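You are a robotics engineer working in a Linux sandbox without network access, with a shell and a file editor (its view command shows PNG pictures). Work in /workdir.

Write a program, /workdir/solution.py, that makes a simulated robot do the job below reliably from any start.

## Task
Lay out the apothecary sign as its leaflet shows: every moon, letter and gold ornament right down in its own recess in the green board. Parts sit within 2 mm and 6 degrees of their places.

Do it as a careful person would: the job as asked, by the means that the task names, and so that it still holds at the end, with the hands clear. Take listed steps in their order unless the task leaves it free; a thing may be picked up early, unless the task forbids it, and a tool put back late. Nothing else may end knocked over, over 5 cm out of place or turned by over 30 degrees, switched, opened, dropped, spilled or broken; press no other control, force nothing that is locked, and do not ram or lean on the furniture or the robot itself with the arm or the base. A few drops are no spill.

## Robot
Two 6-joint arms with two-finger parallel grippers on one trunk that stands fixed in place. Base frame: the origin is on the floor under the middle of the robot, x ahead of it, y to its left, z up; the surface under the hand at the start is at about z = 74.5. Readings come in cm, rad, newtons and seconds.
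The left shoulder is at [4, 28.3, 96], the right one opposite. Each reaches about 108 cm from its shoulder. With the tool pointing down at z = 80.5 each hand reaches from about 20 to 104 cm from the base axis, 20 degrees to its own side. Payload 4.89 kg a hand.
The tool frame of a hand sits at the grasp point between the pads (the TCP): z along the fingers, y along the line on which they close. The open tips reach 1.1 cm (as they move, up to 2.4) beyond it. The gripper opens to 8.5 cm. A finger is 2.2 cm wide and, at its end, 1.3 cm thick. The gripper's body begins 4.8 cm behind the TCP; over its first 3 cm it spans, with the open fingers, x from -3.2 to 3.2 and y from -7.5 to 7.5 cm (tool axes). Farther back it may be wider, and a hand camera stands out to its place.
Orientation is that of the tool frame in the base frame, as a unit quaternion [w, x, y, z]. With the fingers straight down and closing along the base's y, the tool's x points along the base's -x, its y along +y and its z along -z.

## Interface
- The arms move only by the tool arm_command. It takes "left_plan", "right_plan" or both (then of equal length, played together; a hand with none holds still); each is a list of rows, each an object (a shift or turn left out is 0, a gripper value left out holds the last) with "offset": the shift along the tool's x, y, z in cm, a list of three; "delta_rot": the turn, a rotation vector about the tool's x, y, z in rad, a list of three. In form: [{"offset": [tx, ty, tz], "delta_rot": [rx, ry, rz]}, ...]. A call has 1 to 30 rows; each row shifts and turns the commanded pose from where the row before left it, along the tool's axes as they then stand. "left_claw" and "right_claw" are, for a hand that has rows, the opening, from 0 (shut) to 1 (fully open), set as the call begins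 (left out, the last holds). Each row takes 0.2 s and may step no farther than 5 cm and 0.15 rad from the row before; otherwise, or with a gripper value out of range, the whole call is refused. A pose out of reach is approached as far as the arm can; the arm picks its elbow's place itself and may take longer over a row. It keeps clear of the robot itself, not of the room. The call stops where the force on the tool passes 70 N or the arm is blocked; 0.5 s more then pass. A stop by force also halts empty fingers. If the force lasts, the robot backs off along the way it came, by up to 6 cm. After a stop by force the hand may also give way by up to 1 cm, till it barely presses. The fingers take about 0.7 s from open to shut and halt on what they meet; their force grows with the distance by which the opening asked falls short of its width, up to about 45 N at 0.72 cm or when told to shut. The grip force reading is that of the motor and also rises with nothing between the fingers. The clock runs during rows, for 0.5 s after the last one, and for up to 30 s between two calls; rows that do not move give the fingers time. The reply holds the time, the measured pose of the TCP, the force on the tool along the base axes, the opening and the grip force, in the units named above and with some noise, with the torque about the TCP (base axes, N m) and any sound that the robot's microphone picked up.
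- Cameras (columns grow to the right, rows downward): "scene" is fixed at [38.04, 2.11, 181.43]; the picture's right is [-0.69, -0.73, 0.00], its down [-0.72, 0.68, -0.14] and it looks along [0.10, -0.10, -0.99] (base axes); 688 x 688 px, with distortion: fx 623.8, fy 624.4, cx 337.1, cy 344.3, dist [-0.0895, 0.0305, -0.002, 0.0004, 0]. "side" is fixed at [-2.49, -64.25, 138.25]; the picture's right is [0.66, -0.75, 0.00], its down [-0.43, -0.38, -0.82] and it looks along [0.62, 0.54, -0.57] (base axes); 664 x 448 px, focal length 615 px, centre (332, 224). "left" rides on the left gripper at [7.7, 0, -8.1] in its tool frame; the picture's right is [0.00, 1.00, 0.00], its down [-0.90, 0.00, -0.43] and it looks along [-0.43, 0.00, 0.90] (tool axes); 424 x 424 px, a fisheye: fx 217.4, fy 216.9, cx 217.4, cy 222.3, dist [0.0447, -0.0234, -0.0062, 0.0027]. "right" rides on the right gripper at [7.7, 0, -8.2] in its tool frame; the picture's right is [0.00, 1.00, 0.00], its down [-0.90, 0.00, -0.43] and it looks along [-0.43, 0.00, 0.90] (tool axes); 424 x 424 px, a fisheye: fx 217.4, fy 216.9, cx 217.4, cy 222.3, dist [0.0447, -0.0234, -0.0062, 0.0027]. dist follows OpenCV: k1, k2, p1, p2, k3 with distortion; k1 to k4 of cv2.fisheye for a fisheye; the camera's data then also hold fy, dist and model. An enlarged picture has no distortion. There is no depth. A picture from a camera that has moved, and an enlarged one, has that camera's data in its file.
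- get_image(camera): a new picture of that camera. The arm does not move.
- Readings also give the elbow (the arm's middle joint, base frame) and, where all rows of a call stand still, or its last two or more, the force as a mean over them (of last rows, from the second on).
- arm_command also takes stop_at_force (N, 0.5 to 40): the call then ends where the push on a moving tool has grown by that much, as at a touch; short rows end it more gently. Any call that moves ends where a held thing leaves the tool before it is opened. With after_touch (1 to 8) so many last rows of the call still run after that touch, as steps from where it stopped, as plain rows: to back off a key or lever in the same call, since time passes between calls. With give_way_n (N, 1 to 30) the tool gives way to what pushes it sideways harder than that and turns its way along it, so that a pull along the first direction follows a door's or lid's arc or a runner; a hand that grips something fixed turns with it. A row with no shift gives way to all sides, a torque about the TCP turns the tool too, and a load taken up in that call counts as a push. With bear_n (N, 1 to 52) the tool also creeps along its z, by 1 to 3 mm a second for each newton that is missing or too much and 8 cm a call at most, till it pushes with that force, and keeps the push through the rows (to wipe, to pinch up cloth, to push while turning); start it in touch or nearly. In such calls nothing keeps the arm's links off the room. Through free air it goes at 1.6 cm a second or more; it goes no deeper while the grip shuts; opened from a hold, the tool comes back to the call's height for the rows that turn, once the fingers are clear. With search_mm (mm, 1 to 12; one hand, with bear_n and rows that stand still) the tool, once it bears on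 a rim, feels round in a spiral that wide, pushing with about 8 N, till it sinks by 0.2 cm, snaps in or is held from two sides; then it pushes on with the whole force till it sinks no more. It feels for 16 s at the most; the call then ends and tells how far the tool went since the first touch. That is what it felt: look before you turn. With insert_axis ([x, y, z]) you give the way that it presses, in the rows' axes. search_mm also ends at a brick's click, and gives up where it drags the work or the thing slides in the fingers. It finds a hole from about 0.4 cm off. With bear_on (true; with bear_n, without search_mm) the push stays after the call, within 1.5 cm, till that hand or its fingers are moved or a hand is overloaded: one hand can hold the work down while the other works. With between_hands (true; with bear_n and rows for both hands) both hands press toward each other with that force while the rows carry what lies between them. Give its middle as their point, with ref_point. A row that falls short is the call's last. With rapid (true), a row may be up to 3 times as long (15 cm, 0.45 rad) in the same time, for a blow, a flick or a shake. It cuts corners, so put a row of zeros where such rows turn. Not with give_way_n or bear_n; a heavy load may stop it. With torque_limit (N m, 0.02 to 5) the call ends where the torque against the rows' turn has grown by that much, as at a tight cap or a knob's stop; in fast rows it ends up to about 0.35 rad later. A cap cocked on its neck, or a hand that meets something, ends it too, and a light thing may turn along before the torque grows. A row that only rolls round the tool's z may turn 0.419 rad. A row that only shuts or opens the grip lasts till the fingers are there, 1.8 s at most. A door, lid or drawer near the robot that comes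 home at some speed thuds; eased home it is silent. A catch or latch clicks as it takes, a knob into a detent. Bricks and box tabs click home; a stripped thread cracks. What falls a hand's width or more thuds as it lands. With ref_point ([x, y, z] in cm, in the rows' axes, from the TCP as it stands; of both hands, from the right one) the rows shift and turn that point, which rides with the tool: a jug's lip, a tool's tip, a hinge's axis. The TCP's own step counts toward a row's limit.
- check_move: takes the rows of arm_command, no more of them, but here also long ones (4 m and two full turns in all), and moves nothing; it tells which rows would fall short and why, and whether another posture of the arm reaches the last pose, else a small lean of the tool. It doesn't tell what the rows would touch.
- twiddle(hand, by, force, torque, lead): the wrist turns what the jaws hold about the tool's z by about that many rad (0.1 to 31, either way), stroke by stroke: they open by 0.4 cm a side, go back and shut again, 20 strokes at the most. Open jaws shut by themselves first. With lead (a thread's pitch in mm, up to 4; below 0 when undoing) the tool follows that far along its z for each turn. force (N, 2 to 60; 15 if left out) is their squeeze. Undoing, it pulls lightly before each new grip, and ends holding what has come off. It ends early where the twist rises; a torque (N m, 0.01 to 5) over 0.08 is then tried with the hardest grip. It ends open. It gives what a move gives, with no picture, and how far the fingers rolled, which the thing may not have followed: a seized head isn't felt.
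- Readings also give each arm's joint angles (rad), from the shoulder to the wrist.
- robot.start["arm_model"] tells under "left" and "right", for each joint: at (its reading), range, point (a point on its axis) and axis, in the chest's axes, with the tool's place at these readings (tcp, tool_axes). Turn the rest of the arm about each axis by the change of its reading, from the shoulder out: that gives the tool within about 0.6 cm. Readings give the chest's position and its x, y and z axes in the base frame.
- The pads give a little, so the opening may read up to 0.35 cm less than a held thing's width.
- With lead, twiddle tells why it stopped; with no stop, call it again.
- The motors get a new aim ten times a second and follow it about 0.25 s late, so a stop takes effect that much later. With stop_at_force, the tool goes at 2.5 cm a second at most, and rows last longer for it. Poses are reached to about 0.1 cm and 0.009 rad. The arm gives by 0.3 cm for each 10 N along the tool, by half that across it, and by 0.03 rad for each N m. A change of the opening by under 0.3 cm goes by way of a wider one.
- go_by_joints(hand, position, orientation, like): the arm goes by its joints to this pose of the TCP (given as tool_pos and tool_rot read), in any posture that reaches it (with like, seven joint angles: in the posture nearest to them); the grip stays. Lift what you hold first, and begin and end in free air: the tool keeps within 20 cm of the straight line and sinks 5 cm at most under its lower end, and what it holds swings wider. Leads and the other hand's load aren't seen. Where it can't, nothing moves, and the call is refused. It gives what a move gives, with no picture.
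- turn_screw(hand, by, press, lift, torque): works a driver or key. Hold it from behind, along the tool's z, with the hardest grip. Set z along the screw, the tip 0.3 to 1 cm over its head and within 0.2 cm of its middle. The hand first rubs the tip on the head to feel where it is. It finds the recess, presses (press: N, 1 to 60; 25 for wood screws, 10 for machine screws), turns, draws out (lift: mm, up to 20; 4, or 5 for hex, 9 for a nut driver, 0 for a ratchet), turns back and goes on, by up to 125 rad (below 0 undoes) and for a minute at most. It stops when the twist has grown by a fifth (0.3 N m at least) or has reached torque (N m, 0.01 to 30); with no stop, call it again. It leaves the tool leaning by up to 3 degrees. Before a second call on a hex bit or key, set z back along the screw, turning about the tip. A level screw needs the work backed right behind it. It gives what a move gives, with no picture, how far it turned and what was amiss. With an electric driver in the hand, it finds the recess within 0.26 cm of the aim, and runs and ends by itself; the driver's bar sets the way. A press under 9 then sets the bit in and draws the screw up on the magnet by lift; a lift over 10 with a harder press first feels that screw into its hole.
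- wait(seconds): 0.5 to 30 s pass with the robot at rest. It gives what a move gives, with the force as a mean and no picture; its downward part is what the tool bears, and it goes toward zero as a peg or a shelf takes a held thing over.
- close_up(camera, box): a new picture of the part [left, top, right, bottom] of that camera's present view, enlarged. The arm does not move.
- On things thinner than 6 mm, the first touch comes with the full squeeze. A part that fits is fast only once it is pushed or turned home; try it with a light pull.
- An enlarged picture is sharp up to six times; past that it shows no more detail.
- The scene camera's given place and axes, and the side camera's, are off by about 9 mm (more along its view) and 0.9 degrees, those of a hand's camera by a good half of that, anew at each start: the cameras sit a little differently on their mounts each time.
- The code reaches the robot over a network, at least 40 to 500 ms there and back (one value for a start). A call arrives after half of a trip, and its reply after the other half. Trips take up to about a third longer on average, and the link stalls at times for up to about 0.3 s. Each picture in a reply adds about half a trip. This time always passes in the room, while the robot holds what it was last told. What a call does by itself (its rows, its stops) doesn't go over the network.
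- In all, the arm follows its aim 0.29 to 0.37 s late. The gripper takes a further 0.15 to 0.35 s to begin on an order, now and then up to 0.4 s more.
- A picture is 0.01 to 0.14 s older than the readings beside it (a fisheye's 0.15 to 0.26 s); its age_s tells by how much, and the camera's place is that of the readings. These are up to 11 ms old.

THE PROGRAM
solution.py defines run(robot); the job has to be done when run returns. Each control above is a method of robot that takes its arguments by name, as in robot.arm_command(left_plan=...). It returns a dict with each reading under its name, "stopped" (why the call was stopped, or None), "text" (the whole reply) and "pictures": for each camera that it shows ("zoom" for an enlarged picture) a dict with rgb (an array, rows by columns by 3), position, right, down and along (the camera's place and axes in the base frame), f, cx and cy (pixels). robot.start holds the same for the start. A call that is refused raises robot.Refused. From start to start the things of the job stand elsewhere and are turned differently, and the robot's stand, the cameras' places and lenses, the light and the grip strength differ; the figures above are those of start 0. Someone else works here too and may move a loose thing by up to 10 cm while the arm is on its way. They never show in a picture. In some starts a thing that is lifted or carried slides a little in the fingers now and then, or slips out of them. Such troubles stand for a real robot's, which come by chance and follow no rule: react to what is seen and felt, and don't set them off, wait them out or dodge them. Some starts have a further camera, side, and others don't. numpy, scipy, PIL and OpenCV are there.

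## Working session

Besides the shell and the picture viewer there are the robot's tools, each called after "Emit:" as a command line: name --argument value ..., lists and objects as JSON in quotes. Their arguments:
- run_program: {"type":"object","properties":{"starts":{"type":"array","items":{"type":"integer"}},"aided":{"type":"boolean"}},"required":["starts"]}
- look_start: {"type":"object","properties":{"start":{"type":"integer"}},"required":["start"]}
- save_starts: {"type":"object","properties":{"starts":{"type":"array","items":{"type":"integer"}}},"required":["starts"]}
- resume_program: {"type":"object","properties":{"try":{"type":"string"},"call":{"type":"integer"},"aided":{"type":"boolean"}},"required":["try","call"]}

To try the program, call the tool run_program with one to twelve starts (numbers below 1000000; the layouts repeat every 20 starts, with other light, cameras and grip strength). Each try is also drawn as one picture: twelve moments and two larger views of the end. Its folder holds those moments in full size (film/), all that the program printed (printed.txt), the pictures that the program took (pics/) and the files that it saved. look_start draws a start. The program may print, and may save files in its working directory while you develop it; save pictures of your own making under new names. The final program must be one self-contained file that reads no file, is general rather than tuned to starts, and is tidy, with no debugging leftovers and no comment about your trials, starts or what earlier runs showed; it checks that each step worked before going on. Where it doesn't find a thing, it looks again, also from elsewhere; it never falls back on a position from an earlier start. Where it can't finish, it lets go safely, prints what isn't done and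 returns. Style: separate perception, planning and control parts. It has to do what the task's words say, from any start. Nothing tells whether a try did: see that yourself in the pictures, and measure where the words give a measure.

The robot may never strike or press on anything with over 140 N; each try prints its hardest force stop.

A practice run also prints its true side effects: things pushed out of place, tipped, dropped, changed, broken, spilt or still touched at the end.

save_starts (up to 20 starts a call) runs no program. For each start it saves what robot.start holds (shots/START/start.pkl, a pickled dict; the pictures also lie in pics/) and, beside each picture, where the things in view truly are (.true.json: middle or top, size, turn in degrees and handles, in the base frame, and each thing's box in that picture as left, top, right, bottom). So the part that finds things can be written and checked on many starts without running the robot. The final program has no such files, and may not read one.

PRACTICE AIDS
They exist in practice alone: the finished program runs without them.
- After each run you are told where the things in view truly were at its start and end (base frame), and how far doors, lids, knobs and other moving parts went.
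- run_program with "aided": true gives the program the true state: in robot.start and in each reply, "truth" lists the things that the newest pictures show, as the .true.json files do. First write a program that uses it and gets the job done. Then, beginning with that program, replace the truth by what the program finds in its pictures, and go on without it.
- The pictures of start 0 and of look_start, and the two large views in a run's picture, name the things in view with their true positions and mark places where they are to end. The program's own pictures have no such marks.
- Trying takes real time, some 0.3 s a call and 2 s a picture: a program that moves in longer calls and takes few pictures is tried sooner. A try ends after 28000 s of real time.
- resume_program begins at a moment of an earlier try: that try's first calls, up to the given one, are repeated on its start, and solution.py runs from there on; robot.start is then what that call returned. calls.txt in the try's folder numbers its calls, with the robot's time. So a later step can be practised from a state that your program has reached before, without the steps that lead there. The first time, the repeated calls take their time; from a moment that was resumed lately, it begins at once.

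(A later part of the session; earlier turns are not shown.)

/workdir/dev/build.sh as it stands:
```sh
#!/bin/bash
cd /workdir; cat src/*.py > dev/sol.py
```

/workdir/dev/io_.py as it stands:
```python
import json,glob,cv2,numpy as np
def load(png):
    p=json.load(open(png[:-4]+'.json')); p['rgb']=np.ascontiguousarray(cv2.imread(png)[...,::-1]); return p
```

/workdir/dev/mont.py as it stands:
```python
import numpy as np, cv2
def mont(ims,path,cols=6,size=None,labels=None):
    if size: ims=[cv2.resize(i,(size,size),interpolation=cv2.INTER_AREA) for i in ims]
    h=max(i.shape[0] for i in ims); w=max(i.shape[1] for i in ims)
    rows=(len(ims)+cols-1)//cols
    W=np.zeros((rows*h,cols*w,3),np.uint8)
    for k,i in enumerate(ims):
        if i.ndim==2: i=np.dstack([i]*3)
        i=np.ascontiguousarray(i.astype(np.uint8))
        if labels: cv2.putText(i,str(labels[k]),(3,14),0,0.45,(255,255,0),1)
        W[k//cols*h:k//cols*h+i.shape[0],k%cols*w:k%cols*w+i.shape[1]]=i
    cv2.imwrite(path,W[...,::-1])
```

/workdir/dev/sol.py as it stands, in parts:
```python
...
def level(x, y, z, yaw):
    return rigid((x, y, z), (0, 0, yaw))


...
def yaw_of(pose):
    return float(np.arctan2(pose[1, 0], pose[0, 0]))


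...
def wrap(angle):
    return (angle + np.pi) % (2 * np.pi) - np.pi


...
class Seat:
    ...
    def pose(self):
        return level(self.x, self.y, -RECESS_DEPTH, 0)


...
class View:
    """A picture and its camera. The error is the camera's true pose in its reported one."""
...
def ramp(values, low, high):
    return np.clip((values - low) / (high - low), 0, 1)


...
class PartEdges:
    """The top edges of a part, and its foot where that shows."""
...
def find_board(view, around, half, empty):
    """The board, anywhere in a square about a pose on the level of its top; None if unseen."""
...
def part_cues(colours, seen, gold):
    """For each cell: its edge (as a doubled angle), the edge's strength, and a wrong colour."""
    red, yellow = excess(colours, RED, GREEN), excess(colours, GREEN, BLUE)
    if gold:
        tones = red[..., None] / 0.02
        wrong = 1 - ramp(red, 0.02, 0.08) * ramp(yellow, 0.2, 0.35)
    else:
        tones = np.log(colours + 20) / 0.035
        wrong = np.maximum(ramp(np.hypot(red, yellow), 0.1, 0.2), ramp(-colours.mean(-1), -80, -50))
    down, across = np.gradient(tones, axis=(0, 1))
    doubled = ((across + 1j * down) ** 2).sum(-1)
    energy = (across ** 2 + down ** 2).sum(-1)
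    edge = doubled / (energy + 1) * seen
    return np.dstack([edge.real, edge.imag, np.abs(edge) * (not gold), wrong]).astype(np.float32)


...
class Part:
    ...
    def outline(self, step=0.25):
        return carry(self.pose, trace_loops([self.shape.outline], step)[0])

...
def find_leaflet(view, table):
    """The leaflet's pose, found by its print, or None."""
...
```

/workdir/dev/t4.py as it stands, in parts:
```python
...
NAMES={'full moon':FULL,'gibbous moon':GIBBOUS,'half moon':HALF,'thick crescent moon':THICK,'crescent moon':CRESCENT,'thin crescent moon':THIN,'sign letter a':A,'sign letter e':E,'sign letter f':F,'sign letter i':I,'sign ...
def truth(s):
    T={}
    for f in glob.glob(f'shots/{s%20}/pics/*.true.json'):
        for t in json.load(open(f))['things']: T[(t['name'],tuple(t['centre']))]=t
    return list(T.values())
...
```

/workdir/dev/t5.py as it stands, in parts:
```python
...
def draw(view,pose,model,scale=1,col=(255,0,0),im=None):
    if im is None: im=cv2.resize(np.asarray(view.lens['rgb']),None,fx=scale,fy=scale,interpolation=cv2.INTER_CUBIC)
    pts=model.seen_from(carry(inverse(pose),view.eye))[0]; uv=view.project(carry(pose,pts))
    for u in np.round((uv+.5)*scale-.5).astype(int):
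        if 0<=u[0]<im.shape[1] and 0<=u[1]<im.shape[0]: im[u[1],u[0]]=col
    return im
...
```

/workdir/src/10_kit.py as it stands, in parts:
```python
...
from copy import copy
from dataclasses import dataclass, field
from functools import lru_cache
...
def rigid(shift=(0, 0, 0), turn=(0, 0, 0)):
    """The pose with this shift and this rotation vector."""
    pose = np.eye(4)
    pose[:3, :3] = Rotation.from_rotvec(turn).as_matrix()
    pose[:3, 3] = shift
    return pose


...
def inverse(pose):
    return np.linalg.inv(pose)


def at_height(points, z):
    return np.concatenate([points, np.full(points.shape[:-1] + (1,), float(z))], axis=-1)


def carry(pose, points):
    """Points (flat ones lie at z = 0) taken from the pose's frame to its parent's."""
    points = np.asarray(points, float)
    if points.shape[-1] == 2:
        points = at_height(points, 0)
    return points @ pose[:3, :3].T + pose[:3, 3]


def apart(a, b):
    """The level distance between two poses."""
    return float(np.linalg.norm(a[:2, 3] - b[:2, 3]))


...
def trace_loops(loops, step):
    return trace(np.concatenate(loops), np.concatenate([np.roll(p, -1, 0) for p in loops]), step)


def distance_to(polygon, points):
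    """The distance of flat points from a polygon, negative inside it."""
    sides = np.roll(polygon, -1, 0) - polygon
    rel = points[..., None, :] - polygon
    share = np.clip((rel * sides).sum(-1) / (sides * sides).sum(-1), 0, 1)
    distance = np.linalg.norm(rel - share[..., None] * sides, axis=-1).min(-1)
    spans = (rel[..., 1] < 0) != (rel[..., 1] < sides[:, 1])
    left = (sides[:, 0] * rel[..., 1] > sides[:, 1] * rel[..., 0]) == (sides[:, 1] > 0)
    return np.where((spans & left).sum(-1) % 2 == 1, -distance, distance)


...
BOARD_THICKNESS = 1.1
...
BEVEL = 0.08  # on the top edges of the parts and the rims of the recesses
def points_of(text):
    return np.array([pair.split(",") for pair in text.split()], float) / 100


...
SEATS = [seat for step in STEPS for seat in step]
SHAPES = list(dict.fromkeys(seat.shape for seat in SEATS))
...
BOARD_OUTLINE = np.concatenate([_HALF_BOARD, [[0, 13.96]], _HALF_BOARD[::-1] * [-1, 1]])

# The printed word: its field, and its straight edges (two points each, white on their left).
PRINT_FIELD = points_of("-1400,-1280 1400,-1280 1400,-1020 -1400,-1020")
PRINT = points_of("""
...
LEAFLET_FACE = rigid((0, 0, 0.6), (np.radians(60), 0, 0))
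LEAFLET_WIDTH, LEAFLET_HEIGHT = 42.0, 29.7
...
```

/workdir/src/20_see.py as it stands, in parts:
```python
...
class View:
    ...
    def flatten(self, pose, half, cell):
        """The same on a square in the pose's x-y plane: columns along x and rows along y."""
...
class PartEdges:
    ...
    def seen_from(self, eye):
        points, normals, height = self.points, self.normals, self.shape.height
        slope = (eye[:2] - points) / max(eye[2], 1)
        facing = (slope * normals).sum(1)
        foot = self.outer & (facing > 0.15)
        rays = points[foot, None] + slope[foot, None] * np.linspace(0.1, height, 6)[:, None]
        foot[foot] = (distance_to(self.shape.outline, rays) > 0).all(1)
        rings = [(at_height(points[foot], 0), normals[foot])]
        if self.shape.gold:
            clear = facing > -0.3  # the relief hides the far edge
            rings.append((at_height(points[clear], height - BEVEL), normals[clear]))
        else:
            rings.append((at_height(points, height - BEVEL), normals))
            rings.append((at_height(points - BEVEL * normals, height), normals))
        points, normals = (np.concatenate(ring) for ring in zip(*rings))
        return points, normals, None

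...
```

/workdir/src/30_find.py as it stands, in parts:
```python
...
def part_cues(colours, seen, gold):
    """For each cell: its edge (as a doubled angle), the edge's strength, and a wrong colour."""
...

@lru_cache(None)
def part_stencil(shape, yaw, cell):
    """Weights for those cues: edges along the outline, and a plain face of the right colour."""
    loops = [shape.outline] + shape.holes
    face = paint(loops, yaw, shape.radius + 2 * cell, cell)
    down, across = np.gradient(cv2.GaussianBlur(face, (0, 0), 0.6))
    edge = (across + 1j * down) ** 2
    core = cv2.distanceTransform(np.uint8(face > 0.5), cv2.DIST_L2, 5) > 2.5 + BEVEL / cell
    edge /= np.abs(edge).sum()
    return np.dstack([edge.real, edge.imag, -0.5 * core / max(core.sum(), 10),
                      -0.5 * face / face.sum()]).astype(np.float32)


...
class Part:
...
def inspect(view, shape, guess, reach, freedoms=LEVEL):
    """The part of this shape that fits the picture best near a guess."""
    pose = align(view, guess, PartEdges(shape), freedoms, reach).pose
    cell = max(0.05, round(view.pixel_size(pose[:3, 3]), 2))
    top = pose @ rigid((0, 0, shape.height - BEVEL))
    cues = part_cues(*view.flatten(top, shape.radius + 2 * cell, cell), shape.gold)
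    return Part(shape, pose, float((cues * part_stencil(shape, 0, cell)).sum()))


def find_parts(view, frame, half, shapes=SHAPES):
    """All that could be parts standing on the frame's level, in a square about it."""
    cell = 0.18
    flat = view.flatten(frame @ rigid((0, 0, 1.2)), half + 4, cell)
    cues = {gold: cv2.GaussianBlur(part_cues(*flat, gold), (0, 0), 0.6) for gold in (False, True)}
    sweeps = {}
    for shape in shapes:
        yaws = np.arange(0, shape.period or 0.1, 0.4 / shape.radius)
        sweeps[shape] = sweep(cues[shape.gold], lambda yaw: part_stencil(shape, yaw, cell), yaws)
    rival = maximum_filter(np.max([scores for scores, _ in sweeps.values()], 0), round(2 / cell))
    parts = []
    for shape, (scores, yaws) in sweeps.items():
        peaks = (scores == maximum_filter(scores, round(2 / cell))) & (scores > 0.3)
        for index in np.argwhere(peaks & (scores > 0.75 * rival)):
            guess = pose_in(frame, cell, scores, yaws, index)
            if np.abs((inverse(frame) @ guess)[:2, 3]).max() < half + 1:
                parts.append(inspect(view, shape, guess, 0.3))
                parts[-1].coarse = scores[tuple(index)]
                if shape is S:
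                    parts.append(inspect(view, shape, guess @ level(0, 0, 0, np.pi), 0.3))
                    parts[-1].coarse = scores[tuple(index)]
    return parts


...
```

View /workdir/pics/m1.png

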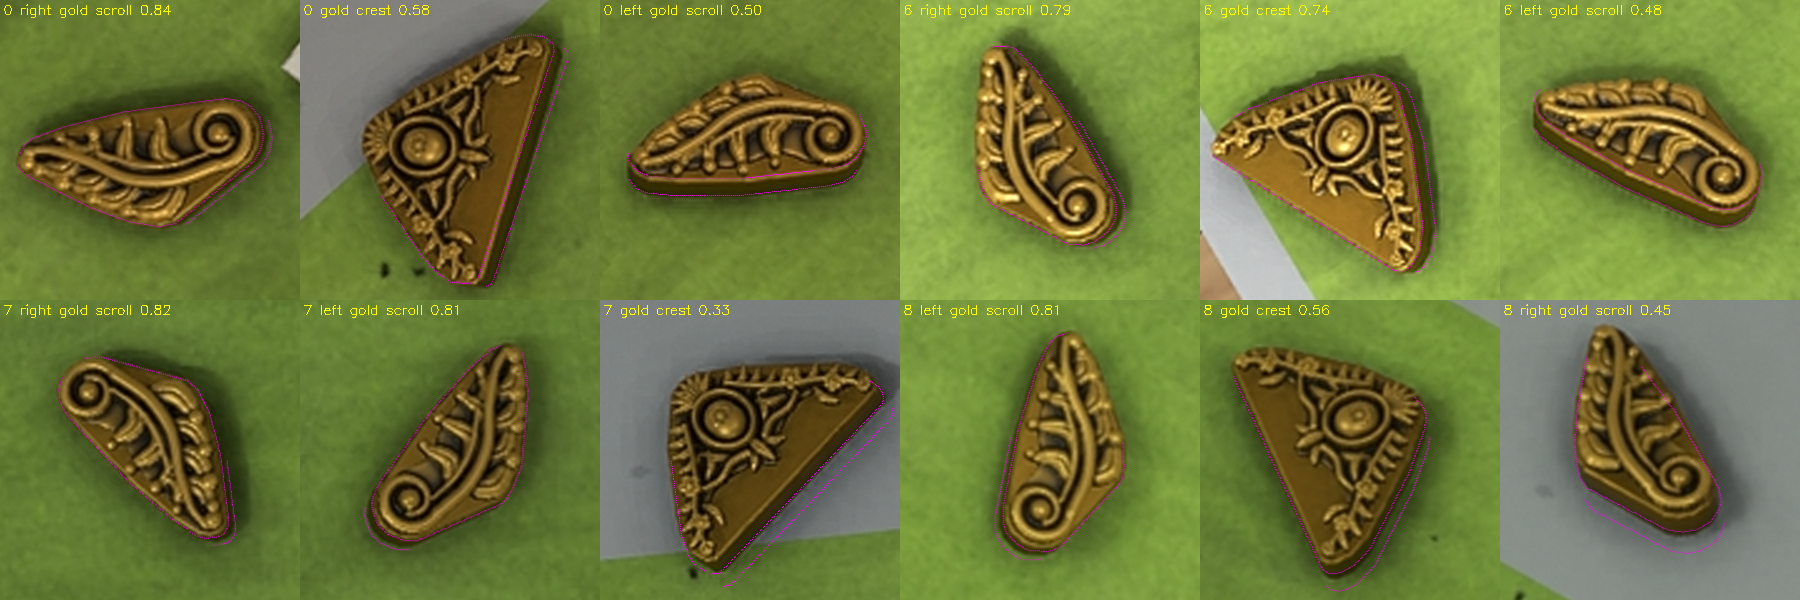

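```bash
cd /workdir && python3 - <<'E'
p='/workdir/src/20_see.py'
s=open(p).read()
s=s.replace("clear = facing > -0.3  # the relief hides the far edge","clear = facing > -0.55  # at a slant the relief hides the far edge")
open(p,'w').write(s)
p='/workdir/src/30_find.py'
s=open(p).read()
s=s.replace("@lru_cache(None)\ndef part_stencil","def part_stencil")
i=s.index("    top = pose @ rigid((0, 0, shape.height - BEVEL))"); j=s.index("def find_parts(")
s=s[:i]+'''    top, seen_as = pose @ rigid((0, 0, shape.height - BEVEL)), shape
    if shape.gold:  # its walls are of one colour with its top
        eye = carry(inverse(pose), view.eye)
        foot = shape.outline + (eye[:2] - shape.outline) * shape.height / eye[2]
        seen_as = replace(shape, outline=hull_of(np.concatenate([shape.outline, foot])))
    cues = part_cues(*view.flatten(top, seen_as.radius + 2 * cell, cell), shape.gold)
    return Part(shape, pose, float((cues * part_stencil(seen_as, 0, cell)).sum()))


'''+s[j:]
s=s.replace("parts.append(inspect(view, shape, guess, 0.3))","parts.append(inspect(view, shape, guess, 0.6 if shape.gold else 0.3))")
open(p,'w').write(s)
p='/workdir/src/10_kit.py'
s=open(p).read()
s=s.replace("import dataclass, field","import dataclass, field, replace")
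s=s.replace('''def distance_to(''','''def hull_of(points):
    return cv2.convexHull(np.float32(points))[:, 0].astype(float)


def distance_to(''')
open(p,'w').write(s)
E
dev/build.sh; python3 dev/t5.py 0 6 7 8 1 4
```

```text
0 right gold scroll 0.70 [('left g', 0.59), ('right ', 0.7), ('left g', 0.59), ('right ', 0.69)]
0 left gold scroll 0.65 [('left g', 0.65), ('right ', 0.32)]
0 gold crest 0.59 [('gold c', 0.59), ('left g', 0.21)]
6 gold crest 0.67 [('gold c', 0.67), ('left g', 0.18)]
6 right gold scroll 0.66 [('left g', 0.53), ('right ', 0.66)]
6 left gold scroll 0.62 [('left g', 0.62), ('right ', 0.32), ('left g', 0.62), ('right ', 0.31)]
7 right gold scroll 0.72 [('left g', 0.56), ('right ', 0.72)]
7 left gold scroll 0.69 [('left g', 0.69), ('right ', 0.5)]
7 gold crest 0.50 [('gold c', 0.5)]
8 gold crest 0.69 [('gold c', 0.69), ('right ', 0.25), ('right ', 0.17), ('gold c', 0.65), ('right ', 0.22)]
8 left gold scroll 0.64 [('left g', 0.64), ('right ', 0.46)]
8 right gold scroll 0.59 [('left g', 0.47), ('right ', 0.59)]
1 gold crest 0.67 [('gold c', 0.67), ('left g', 0.36)]
1 left gold scroll 0.62 [('left g', 0.62), ('left g', 0.59), ('right ', 0.45)]
1 right gold scroll 0.55 [('left g', 0.4), ('right ', 0.55)]
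4 gold crest 0.70 [('left g', 0.01), ('right ', 0.0), ('left g', 0.02), ('right ', 0.02), ('gold c', 0.7), ('left g', 0.23), ('left g', 0.01), ('right ', 0.01), ('gold c', 0.7), ('left g', 0.01), ('right ', 0.03)]
4 right gold scroll 0.62 [('left g', 0.48), ('right ', 0.62)]
4 left gold scroll 0.59 [('left g', 0.59), ('right ', 0.4)]
```

View /workdir/pics/m1.png

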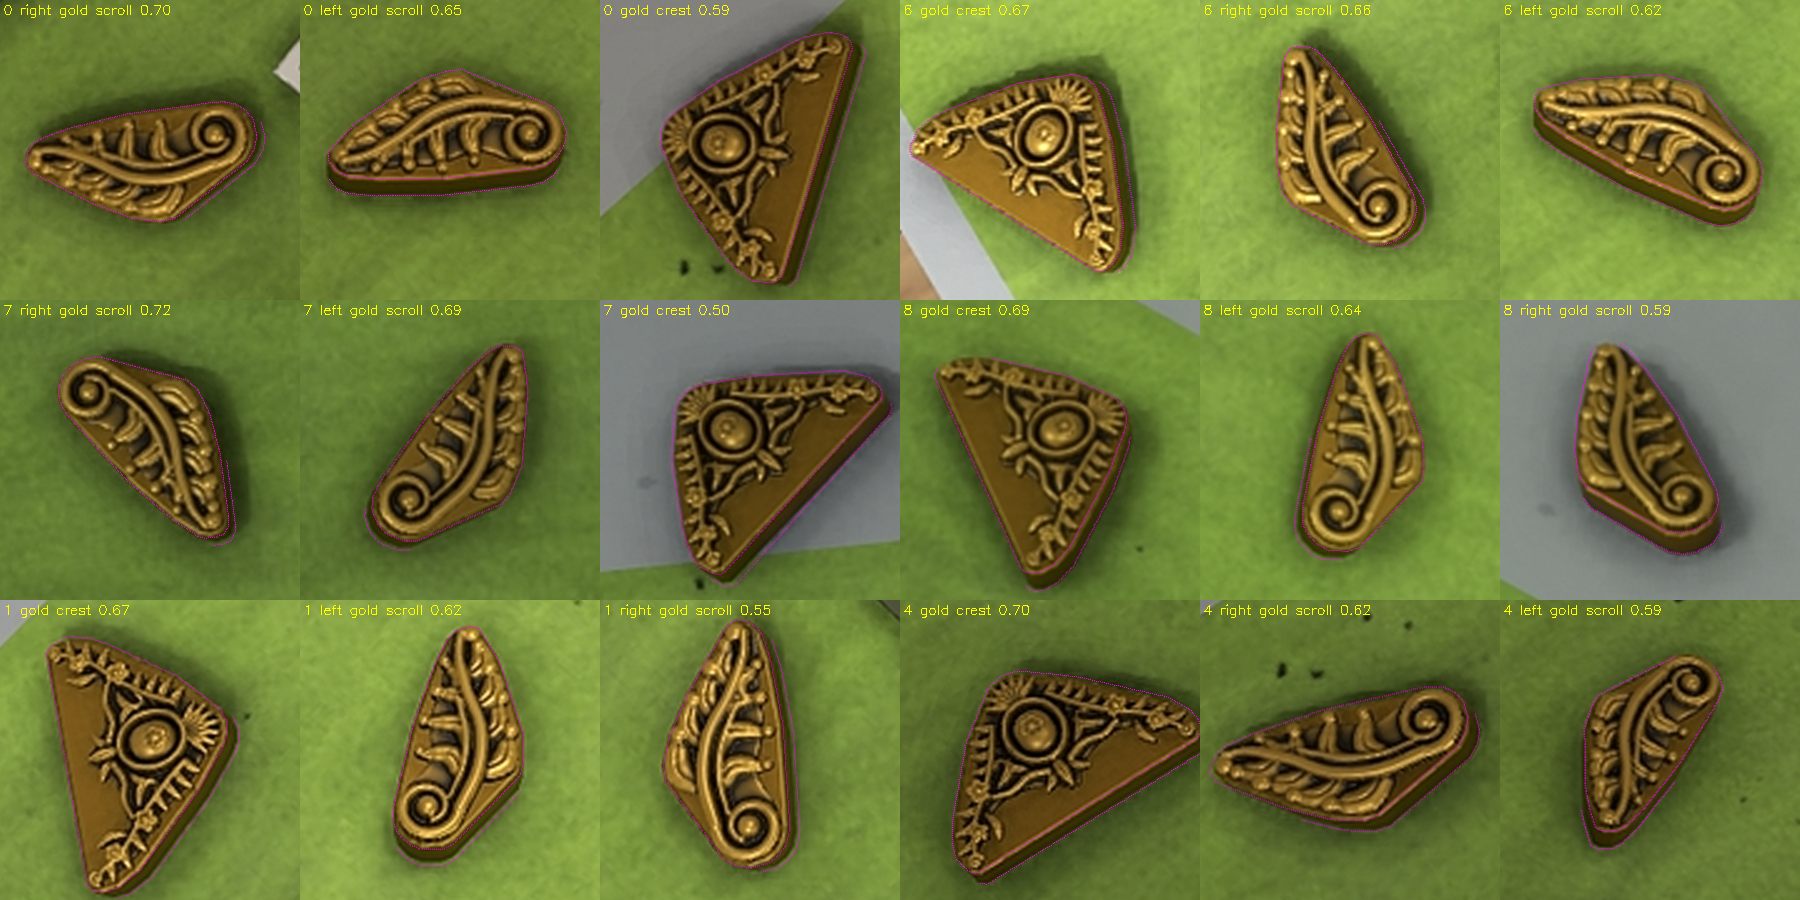

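```bash
cd /workdir && python3 - <<'E'
p='/workdir/src/30_find.py'
s=open(p).read()
s=s.replace("""        tones = red[..., None] / 0.02
        wrong = 1 - ramp(red, 0.02, 0.08) * ramp(yellow, 0.2, 0.35)""","""        tones = np.dstack([red / 0.008, yellow / 0.05])
        wrong = 1 - cv2.dilate(ramp(red, 0.02, 0.06) * ramp(yellow, 0.2, 0.35), np.ones((3, 3)))""")
open(p,'w').write(s)
E
dev/build.sh; python3 dev/t5.py 0 7 8 1 | cut -c1-130
cat > dev/t6.py <<'E'
from t5 import *
import sol
V,M=pickle.load(open('runs/004_start5/views.pkl','rb'))
H,b,zr,zf,pc,curves,K=pickle.load(open('dev/cal1.pkl','rb'))
ERR={k:rigid(h[:3],h[3:]) for k,h in H.items()}
Q=[v for v in V if isinstance(v['tag'],tuple)]
if __name__=='__main__':
  ims=[]
  for top,obl in zip(Q[::2],Q[1::2]):
    n,c,y,_=top['tag']
    vt=View(top,ERR[top['side']]); vo=View(obl,ERR[top['side']])
    C=find_parts(vt,level(c[0],c[1],74.5,0),2.5); C.sort(key=lambda c:-c.merit); p=C[0]
    g=inspect(vo,p.shape,p.pose,0.3); sl=(vo.eye-p.pose[:3,3]); 
    d=lambda a:np.r_[(a.pose[:2,3]-p.pose[:2,3])*10,np.degrees(wrap(yaw_of(a.pose)-yaw_of(p.pose)))].round(2)
    print(n,[(c.shape.name[-7:],round(c.likeness,2)) for c in C[:3]],'obl',round(g.likeness,2),d(g),(sl[:2]/sl[2]).round(2))
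    if p.shape.gold:
        ims+=[draw(vt,p.pose,PartEdges(p.shape),1.5,(255,0,255)),draw(vo,p.pose,PartEdges(p.shape),1.5,(255,0,255))]
  mont(ims,'pics/m1.png',cols=3)
E
python3 dev/t6.py
```

```text
0 left gold scroll 0.90 [('left g', 0.9), ('right ', 0.52)]
0 right gold scroll 0.88 [('left g', 0.73), ('right ', 0.88), ('left g', 0.72), ('right ', 0.86)]
0 gold crest 0.83 [('gold c', 0.83), ('left g', 0.34)]
7 right gold scroll 0.91 [('left g', 0.74), ('right ', 0.91)]
7 left gold scroll 0.89 [('left g', 0.89), ('right ', 0.68)]
7 gold crest 0.78 [('gold c', 0.78), ('left g', 0.3), ('right ', 0.01)]
8 gold crest 0.89 [('gold c', 0.89), ('right ', 0.27), ('gold c', 0.88), ('left g', 0.34), ('left g', 0.38), ('right ', 0.36), ('r
8 right gold scroll 0.88 [('left g', 0.68), ('right ', 0.88)]
8 left gold scroll 0.87 [('left g', 0.87), ('right ', 0.65)]
1 gold crest 0.89 [('gold c', 0.89)]
1 left gold scroll 0.84 [('left g', 0.84), ('left g', 0.82), ('right ', 0.69)]
1 right gold scroll 0.82 [('left g', 0.6), ('right ', 0.82)]
full moon [('ll moon', 0.7), ('us moon', 0.57), ('lf moon', 0.56)] obl 0.92 [0.08 0.02 0.21] [-0.56  0.01]
thick crescent moon [('rescent', 0.84), ('rescent', 0.53)] obl 0.89 [ 0.13 -0.05 -0.18] [-0.56  0.01]
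thin crescent moon [('rescent', 0.89)] obl 0.86 [ 0.14 -0.26  0.38] [-0.57  0.01]
sign letter a [('etter A', 0.89)] obl 0.81 [ 0.18 -0.07  0.13] [-0.58  0.01]
sign letter f [('etter F', 0.87)] obl 0.86 [-0.07 -0.05 -0.15] [-0.57  0.01]
sign letter e [('etter E', 0.93), ('etter F', 0.87)] obl 0.88 [-0.09 -0.15  0.05] [-0.57  0.02]
sign letter r [('etter R', 0.89)] obl 0.88 [ 0.39  0.07 -0.06] [-0.56  0.02]
crest [('d crest', 0.94)] obl 0.65 [-0.48 -0.19  0.01] [-0.55  0.06]
scroll l [(' scroll', 0.93), (' scroll', 0.61)] obl 0.7 [ 0.3  -0.13 -0.12] [-0.59  0.01]
gibbous moon [('us moon', 0.92)] obl 0.9 [ 0.04 -0.44  0.51] [-0.56 -0.03]
half moon [('lf moon', 0.87), ('rescent', 0.53), ('rescent', 0.46)] obl 0.89 [ 0.6  -0.28 -0.02] [-0.57 -0.02]
crescent moon [('rescent', 0.88), ('rescent', 0.52)] obl 0.89 [ 0.23 -0.   -0.08] [-0.57 -0.02]
sign letter a [('etter A', 0.87), ('rescent', 0.08), ('rescent', -0.06)] obl 0.75 [ 0.22  0.4  -0.6 ] [-0.57 -0.02]
sign letter i [('etter I', 0.92)] obl 0.81 [ 0.27 -0.24  0.06] [-0.56 -0.02]
sign letter e [('etter E', 0.93), ('etter F', 0.86)] obl 0.86 [ 0.26 -0.16 -0.15] [-0.56 -0.03]
sign letter s [('etter S', 0.9), ('etter S', 0.7)] obl 0.78 [ 0.12 -0.4  -0.21] [-0.56 -0.02]
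gold scroll [(' scroll', 0.95), (' scroll', 0.6)] obl 0.79 [ 0.19 -0.07  0.05] [-0.56 -0.03]
```

View /workdir/pics/m1.png

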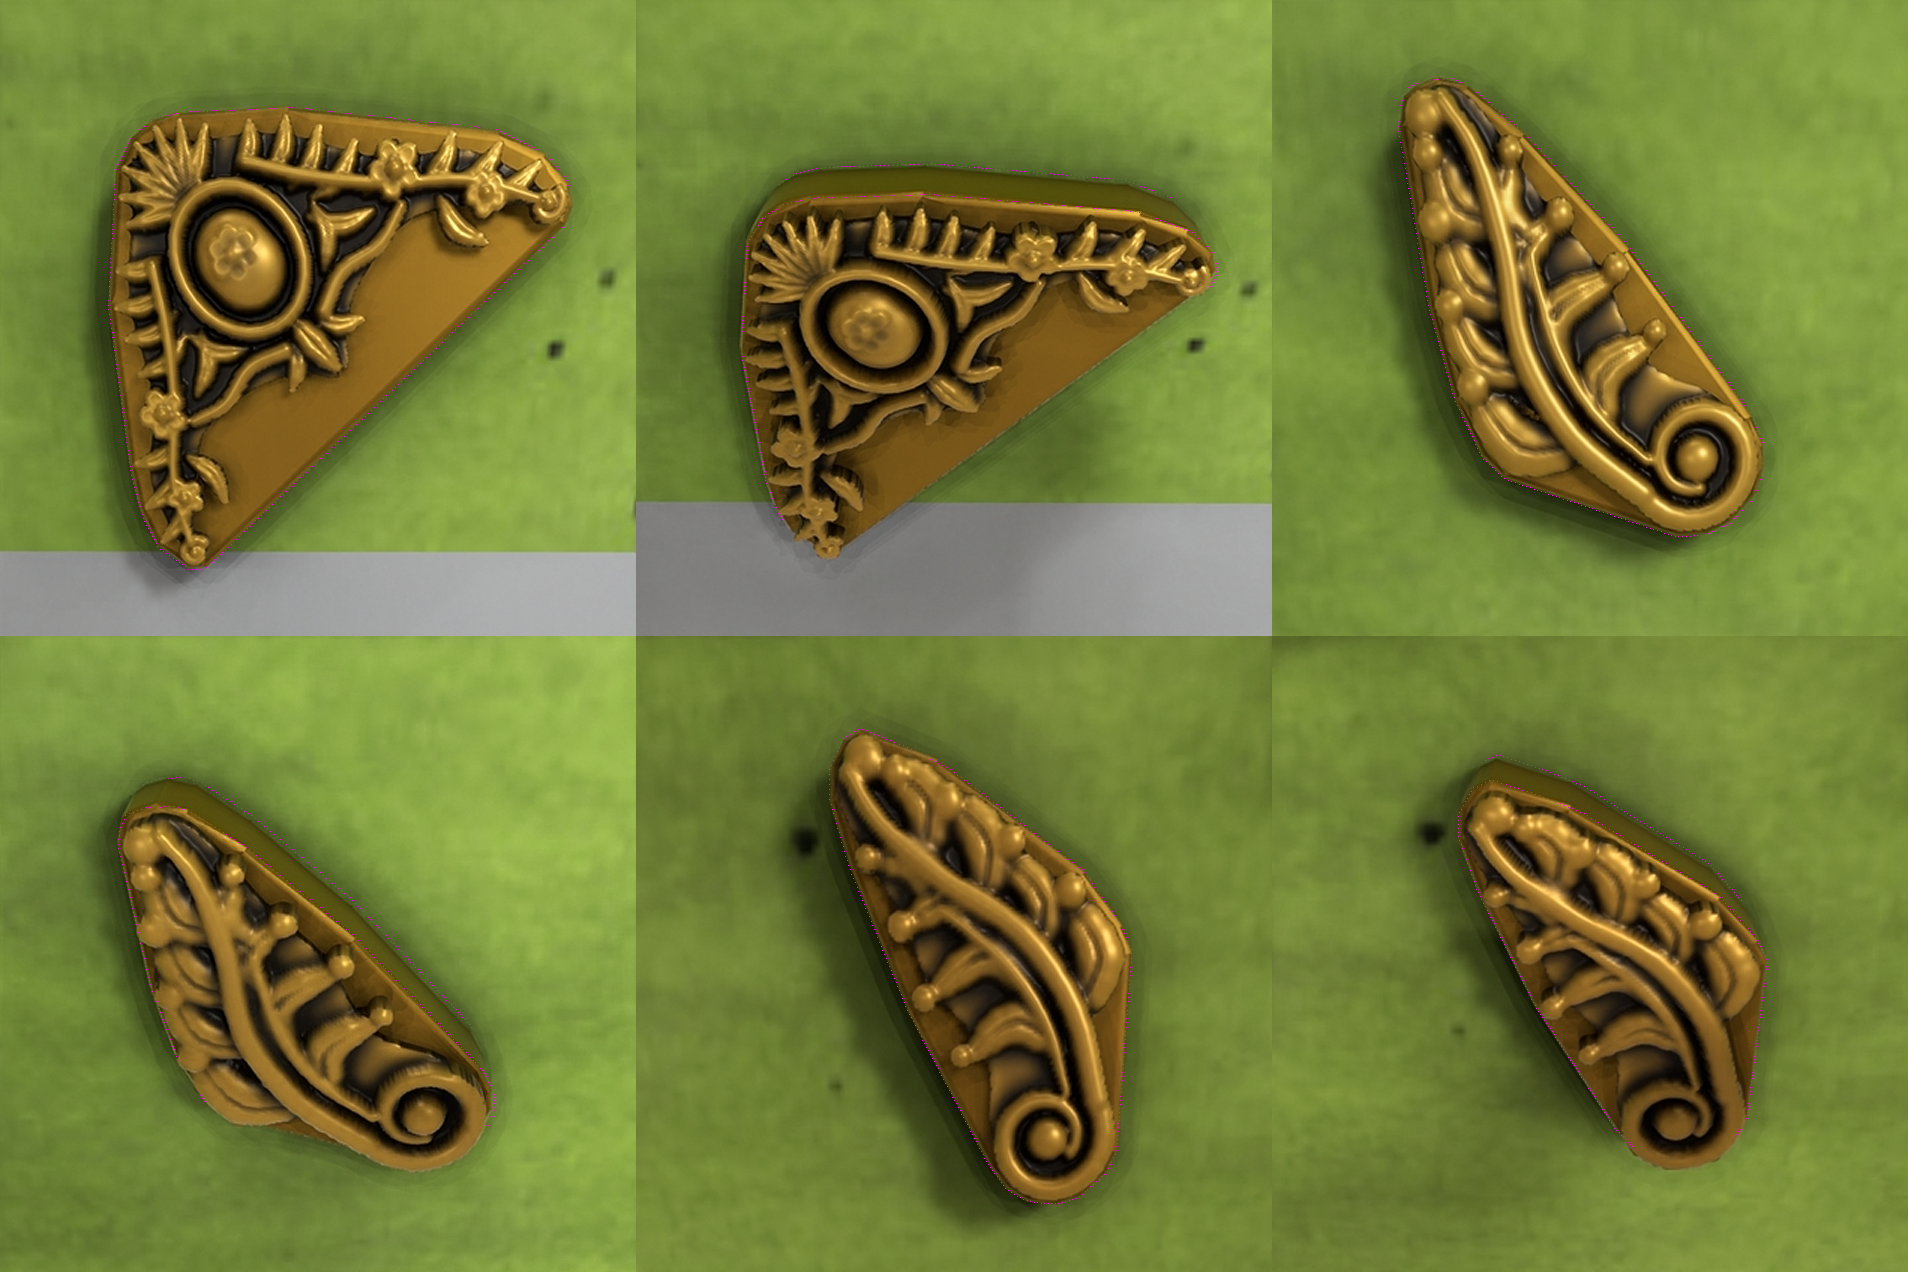

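```bash
cd /workdir && cat > src/40_plan.py <<'E'

# ======================================================================================
# Planning. A hand's frame is at its grasp point, with z up the fingers, y along the line
# on which they close, and the camera on the side of -x.
# ======================================================================================

SHOULDERS = {"left": np.array([4, 28.3]), "right": np.array([4, -28.3])}
REACH = 92  # level distance from the shoulder
TWIST_LIMIT = 2.8  # of a hand's yaw from the direction of its arm
PAD_WIDTH, FINGER_THICKNESS = 2.2, 1.3
TIP_HEIGHT = 0.7  # of the fingertips over the underside of the part that they hold
APPROACH_GAP = 0.7  # by which the fingers open wider than a part
LEAFLET_MARGIN = 0.8


@dataclass
class Table:
    """What is known of the things on the table."""
    board: np.ndarray
    leaflet: np.ndarray = None
    loose: list = field(default_factory=list)
    filled: list = field(default_factory=list)
    extent: np.ndarray = None  # a polygon that is surely on the table

    @property
    def height(self):
        return self.board[2, 3] - BOARD_THICKNESS

    @property
    def empty(self):
        return [seat for seat in SEATS if seat not in self.filled]

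    def leaflet_points(self):
        if self.leaflet is None:
            return np.zeros((0, 3))
        face = np.meshgrid(np.linspace(-0.5, 0.5, 22) * LEAFLET_WIDTH,
                           np.linspace(0, LEAFLET_HEIGHT, 40))
        return carry(self.leaflet @ LEAFLET_FACE, np.stack(face, -1).reshape(-1, 2))

    def low_points(self, without=None):
        """Points on the top edges of the board and of all parts but one."""
        seated = [Part(seat.shape, self.board @ seat.pose) for seat in self.filled]
        points = [part.outline() + [0, 0, part.shape.top]
                  for part in self.loose + seated if part is not without]
        points.append(carry(self.board, trace_loops([BOARD_OUTLINE], 0.25)[0]))
        points.append(carry(self.board, at_height(trace_loops(BEADING, 0.25)[0], BEADING_HEIGHT)))
        return np.concatenate(points)


def tip_depth(opening):
    """How far the fingertips reach past the grasp point; they swing on a linkage."""
    return np.sqrt(5.715 ** 2 - (opening / 2 - 0.49) ** 2) - 3.27


def hand_blocks(opening):
    """The hand as blocks that rise without end: x from, x to, |y| from, |y| to, lowest z."""
    pad, half, tip = PAD_WIDTH / 2, opening / 2, -tip_depth(opening)
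    return np.array([[-pad, pad, half, half + FINGER_THICKNESS, tip],  # fingertips
                     [-1.9, 1.9, half, half + 4, tip + 3],  # linkage
                     [-3.2, 3.2, 0, min(half + 5, 7.5), 4.8],  # body
                     [-10.5, 0, 0, 3, 6],  # camera
                     [-6, 6, 0, 6, 12]])  # wrist


def clearance(pose, opening, points):
    """The least level gap between the hand, as it comes down to this pose, and these points."""
    x, y, z = carry(inverse(pose), points).T[:, :, None]
    x0, x1, y0, y1, lowest = hand_blocks(opening).T
    dx, dy = np.maximum(x0 - x, x - x1), np.maximum(y0 - abs(y), abs(y) - y1)
    gaps = np.hypot(np.maximum(dx, 0), np.maximum(dy, 0)) + np.minimum(np.maximum(dx, dy), 0)
    return float(gaps[z > lowest - 0.12].min(initial=10))


def bearing(side, pose):
    x, y = pose[:2, 3] - SHOULDERS[side]
    return np.arctan2(y, x)


def twist(side, pose):
    return wrap(yaw_of(pose) - bearing(side, pose))


def stretch(side, pose):
    return float(np.linalg.norm(pose[:2, 3] - SHOULDERS[side]))


def reaches(side, pose):
    return stretch(side, pose) < REACH and abs(twist(side, pose)) < TWIST_LIMIT


@dataclass(eq=False)
class Grasp:
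    pose: np.ndarray  # the hand in the part's frame
    width: float
    merit: float


def pad_contact(x, y, middle, half):
    """Where two pads of this half width touch an outline: the lower and upper y, the lever
    with which they resist a turn of the part, and the x at which they bear."""
    between = abs(x - middle) < half
    x, y = x[between], y[between]
    lower, upper = x[y < y.min() + 0.025], x[y > y.max() - 0.025]
    lever = min(lower.max() - upper.min(), upper.max() - lower.min())
    bearing_at = (max(lower.min(), upper.min()) + min(lower.max(), upper.max())) / 2
    return y.min(), y.max(), lever, bearing_at


@lru_cache(None)
def grasps_of(shape):
    """The grasps from above in which a part stays as it lay, also if the aim is a little off."""
    points = trace_loops([shape.outline], 0.02)[0]
    moments = cv2.moments(np.float32(shape.outline))
    centre = np.array([moments["m10"], moments["m01"]]) / moments["m00"]
    grasps = []
    for yaw in np.radians(np.arange(0, 180, 2 if shape.period else 10)):
        back = level(0, 0, 0, -yaw)
        x, y, _ = carry(back, points).T
        balance = carry(back, centre)[0]
        for middle in 0.15 * (np.round(balance / 0.15) + np.arange(-8, 9)):
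            narrow, true, wide = (pad_contact(x, y, middle, PAD_WIDTH / 2 + error)
                                  for error in (-0.15, 0, 0.15))
            low, high, _, bearing_at = true
            slope = (wide[1] - wide[0] - narrow[1] + narrow[0]) / 0.3
            merit = (min(narrow[2], wide[2], 0.9) - 0.5 * slope
                     - 0.25 * abs(bearing_at - balance) - 0.15 * abs(middle - bearing_at))
            if merit > -0.15 and high - low < 7:
                pose = level(0, 0, 0, yaw) @ rigid(
                    (middle, (low + high) / 2, TIP_HEIGHT + tip_depth(high - low)))
                grasps += [Grasp(pose @ level(0, 0, 0, flip), high - low, merit)
                           for flip in (0, np.pi)]
    return grasps


@dataclass
class Plan:
    side: str
    grasp: Grasp
    place: np.ndarray  # the part's pose in the board's frame; None if it has to be set aside
    score: float


class Room:
    """Rates poses of a hand near one spot by the room that is left around it."""

    def __init__(self, table, spot, without):
        low = table.low_points(without)
        self.low = low[np.linalg.norm(low[:, :2] - spot[:2, 3], axis=1) < 8]
        leaflet = table.leaflet_points()
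        self.leaflet = leaflet[np.linalg.norm(leaflet[:, :2] - spot[:2, 3], axis=1) < 15]

    def cost(self, side, pose, opening):
        if not reaches(side, pose):
            return np.inf
        gap = min(clearance(pose, opening, self.low),
                  clearance(pose, opening, self.leaflet) - LEAFLET_MARGIN)
        if gap < 0.05:
            return np.inf
        return (2 * max(0.6 - gap, 0) + 0.1 * max(1.5 - gap, 0) + 0.02 * twist(side, pose) ** 2
                + 0.01 * stretch(side, pose))


def plan_transfer(table, part, seat, sides, failed=()):
    """The best way to take a part up and, in the same grasp if there is one, to its seat.
    Poses of the hand near those that have failed are a last resort."""
    at_part = Room(table, part.pose, part)
    at_seat = Room(table, table.board @ seat.pose, part)
    turns = np.arange(0, 2 * np.pi - 0.01, part.shape.period or np.pi / 6)
    places = [seat.pose @ level(0, 0, 0, turn) for turn in turns]
    best = None
    for side in sides:
        for grasp in grasps_of(part.shape):
            pose = part.pose @ grasp.pose
            score = grasp.merit - at_part.cost(side, pose, grasp.width + APPROACH_GAP)
            score -= sum(apart(pose, other) < 1.5 and abs(np.sin(yaw_of(pose) - yaw_of(other))) < 0.3
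                         for other in failed)
            if score <= (best.score if best else -np.inf):
                continue
            costs = [at_seat.cost(side, table.board @ place @ grasp.pose, grasp.width)
                     for place in places]
            plan = (Plan(side, grasp, places[np.argmin(costs)], score - min(costs))
                    if min(costs) < 2.2 else Plan(side, grasp, None, score - 2.2))
            if best is None or plan.score > best.score:
                best = plan
    return best
E
python3 - <<'E'
p='/workdir/src/10_kit.py'
s=open(p).read()
s=s.replace('''
# The printed word''','''BEADING = [points_of("1610,-1330 1750,-1330 1750,-50 1610,-50") * [side, 1] for side in (1, -1)]
BEADING_HEIGHT = 0.25

# The printed word''')
open(p,'w').write(s)
E
dev/build.sh
cat > dev/t7.py <<'E'
from t4 import *
import sol,io,contextlib
if __name__=='__main__':
  t0=time.time()
  for sh in SHAPES:
    G=grasps_of(sh)[::2]; G.sort(key=lambda g:-g.merit); seen=[]
    for g in G:
        a=np.degrees(yaw_of(g.pose))
        if all(abs(wrap(np.radians(2*(a-b[0]))))>0.5 for b in seen): seen.append((round(a),round(g.width,2),round(g.merit,2)))
    print(sh.name,len(G),[tuple(map(float,x)) for x in seen[:5]])
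  print(time.time()-t0)
  for s in range(20):
    sc=View(load(f'shots/{s}/pics/000_scene.png')); T=truth(s); tb=[t for t in T if 'board' in t['name']][0]
    b=find_board(sc,level(60,0,75.6,0),45,SEATS); B=level(*tb['centre'][:2],75.6,np.radians(tb['yaw'])); sc.pose=B@inverse(b.pose)@sc.pose
    with contextlib.redirect_stdout(io.StringIO()) as f: L=find_leaflet(sc,74.5)
    tab=Table(B,L,[Part(NAMES[t['name']],level(*t['centre'][:2],74.5,np.radians(t['yaw']))) for t in T if t['name'] in NAMES])
    out=[]; t0=time.time()
    for seat in SEATS:
        c=[p for p in tab.loose if p.shape is seat.shape]
        if c:
            p=min(c,key=lambda p:p.pose[1,3]); pl=plan_transfer(tab,p,seat,['left','right']); tab.loose.remove(p)
            if pl is None: out.append(f'NONE {p.shape.name} {(inverse(L)@p.pose)[:2,3].round(1)}')
            elif pl.place is None or pl.score<-1.3: out.append(f"{'ASIDE ' if pl.place is None else ''}{p.shape.name} {pl.score:.1f} m{pl.grasp.merit:.1f}")
        tab.filled.append(seat)
    print(s,round(b.quality,2),f.getvalue().strip(),len(T),round(time.time()-t0),out)
E
timeout 560 python3 dev/t7.py
```

```text
half moon 83 [(90.0, 2.2, 0.9), (0.0, 4.38, 0.07)]
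gibbous moon 516 [(90.0, 3.3, 0.74), (0.0, 4.4, 0.36), (164.0, 4.33, -0.0), (16.0, 4.33, -0.03), (74.0, 3.36, -0.12)]
full moon 306 [(120.0, 4.4, 0.65), (30.0, 4.4, 0.64), (0.0, 4.4, 0.63), (60.0, 4.4, 0.63), (160.0, 4.39, 0.63)]
thin crescent 33 [(90.0, 0.98, 0.71), (0.0, 3.62, 0.05)]
crescent 26 [(90.0, 1.33, 0.76), (0.0, 4.09, 0.03)]
thick crescent 31 [(90.0, 1.72, 0.83), (0.0, 4.28, 0.03)]
letter S 536 [(156.0, 3.25, 0.75), (174.0, 3.3, 0.47), (48.0, 3.0, 0.29), (30.0, 3.1, 0.26), (134.0, 3.48, 0.04)]
letter A 76 [(0.0, 3.3, 0.9), (70.0, 2.8, 0.7), (110.0, 2.8, 0.7), (152.0, 3.64, -0.03), (28.0, 3.64, -0.04)]
letter E 82 [(0.0, 3.3, 0.89), (90.0, 2.5, 0.31), (36.0, 4.13, -0.04), (144.0, 4.13, -0.04)]
letter I 133 [(0.0, 3.3, 0.9), (90.0, 1.7, 0.31), (26.0, 3.7, 0.01), (154.0, 3.7, 0.01)]
letter R 219 [(90.0, 2.4, 0.78), (0.0, 3.3, 0.77), (148.0, 3.61, 0.24), (38.0, 4.0, 0.17), (56.0, 2.71, -0.02)]
letter F 122 [(90.0, 2.13, 0.76), (0.0, 1.98, 0.68), (48.0, 2.9, -0.1), (74.0, 2.59, -0.11), (144.0, 4.13, -0.12)]
gold crest 36 [(176.0, 4.8, 0.85)]
left gold scroll 70 [(36.0, 3.43, 0.8)]
right gold scroll 44 [(146.0, 3.52, 0.66)]
4.609608888626099
0 0.73 leaflet 0.87 81.0 -8.0 -89.8 16 8 []
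1 0.78 leaflet 0.86 82.7 -4.7 -91.7 16 9 []
2 0.7 leaflet 0.85 88.0 -6.7 -91.7 16 9 ['letter A -1.4 m0.2']
3 0.67 leaflet 0.86 75.7 -9.7 -83.1 16 9 []
4 0.68 leaflet 0.79 75.7 1.7 -88.8 16 8 []
5 0.65 leaflet 0.86 85.7 -4.0 -92.6 16 10 []
6 0.77 leaflet 0.83 69.0 9.3 -93.6 16 7 ['letter A -1.4 m0.4']
7 0.69 leaflet 0.86 77.7 -7.7 -89.8 16 9 []
8 0.72 leaflet 0.64 73.7 3.7 -90.7 16 8 []
9 0.72 leaflet 0.85 86.0 -5.3 -86.9 16 9 ['letter A -1.4 m0.2']
10 0.68 leaflet 0.8 79.3 5.0 -87.9 16 8 ['letter A -1.3 m0.2']
11 0.68 leaflet 0.81 78.3 -1.0 -90.7 16 7 ['letter A -1.3 m0.2']
12 0.63 leaflet 0.84 88.3 6.7 -91.7 16 9 []
13 0.72 leaflet 0.86 78.3 0.7 -87.9 16 9 []
14 0.65 leaflet 0.84 87.3 7.7 -89.8 16 9 ['letter A -1.3 m0.2']
15 0.7 leaflet 0.82 69.0 14.0 -90.7 16 7 []
16 0.75 leaflet 0.85 77.7 1.0 -85.9 16 7 ['letter I -3.0 m0.3']
17 0.65 leaflet 0.86 82.0 5.0 -86.9 16 9 ['letter A -1.4 m0.2']
18 0.7 leaflet 0.87 83.0 -6.0 -90.7 16 8 []
19 0.68 leaflet 0.84 76.7 8.7 -88.8 16 7 []
```

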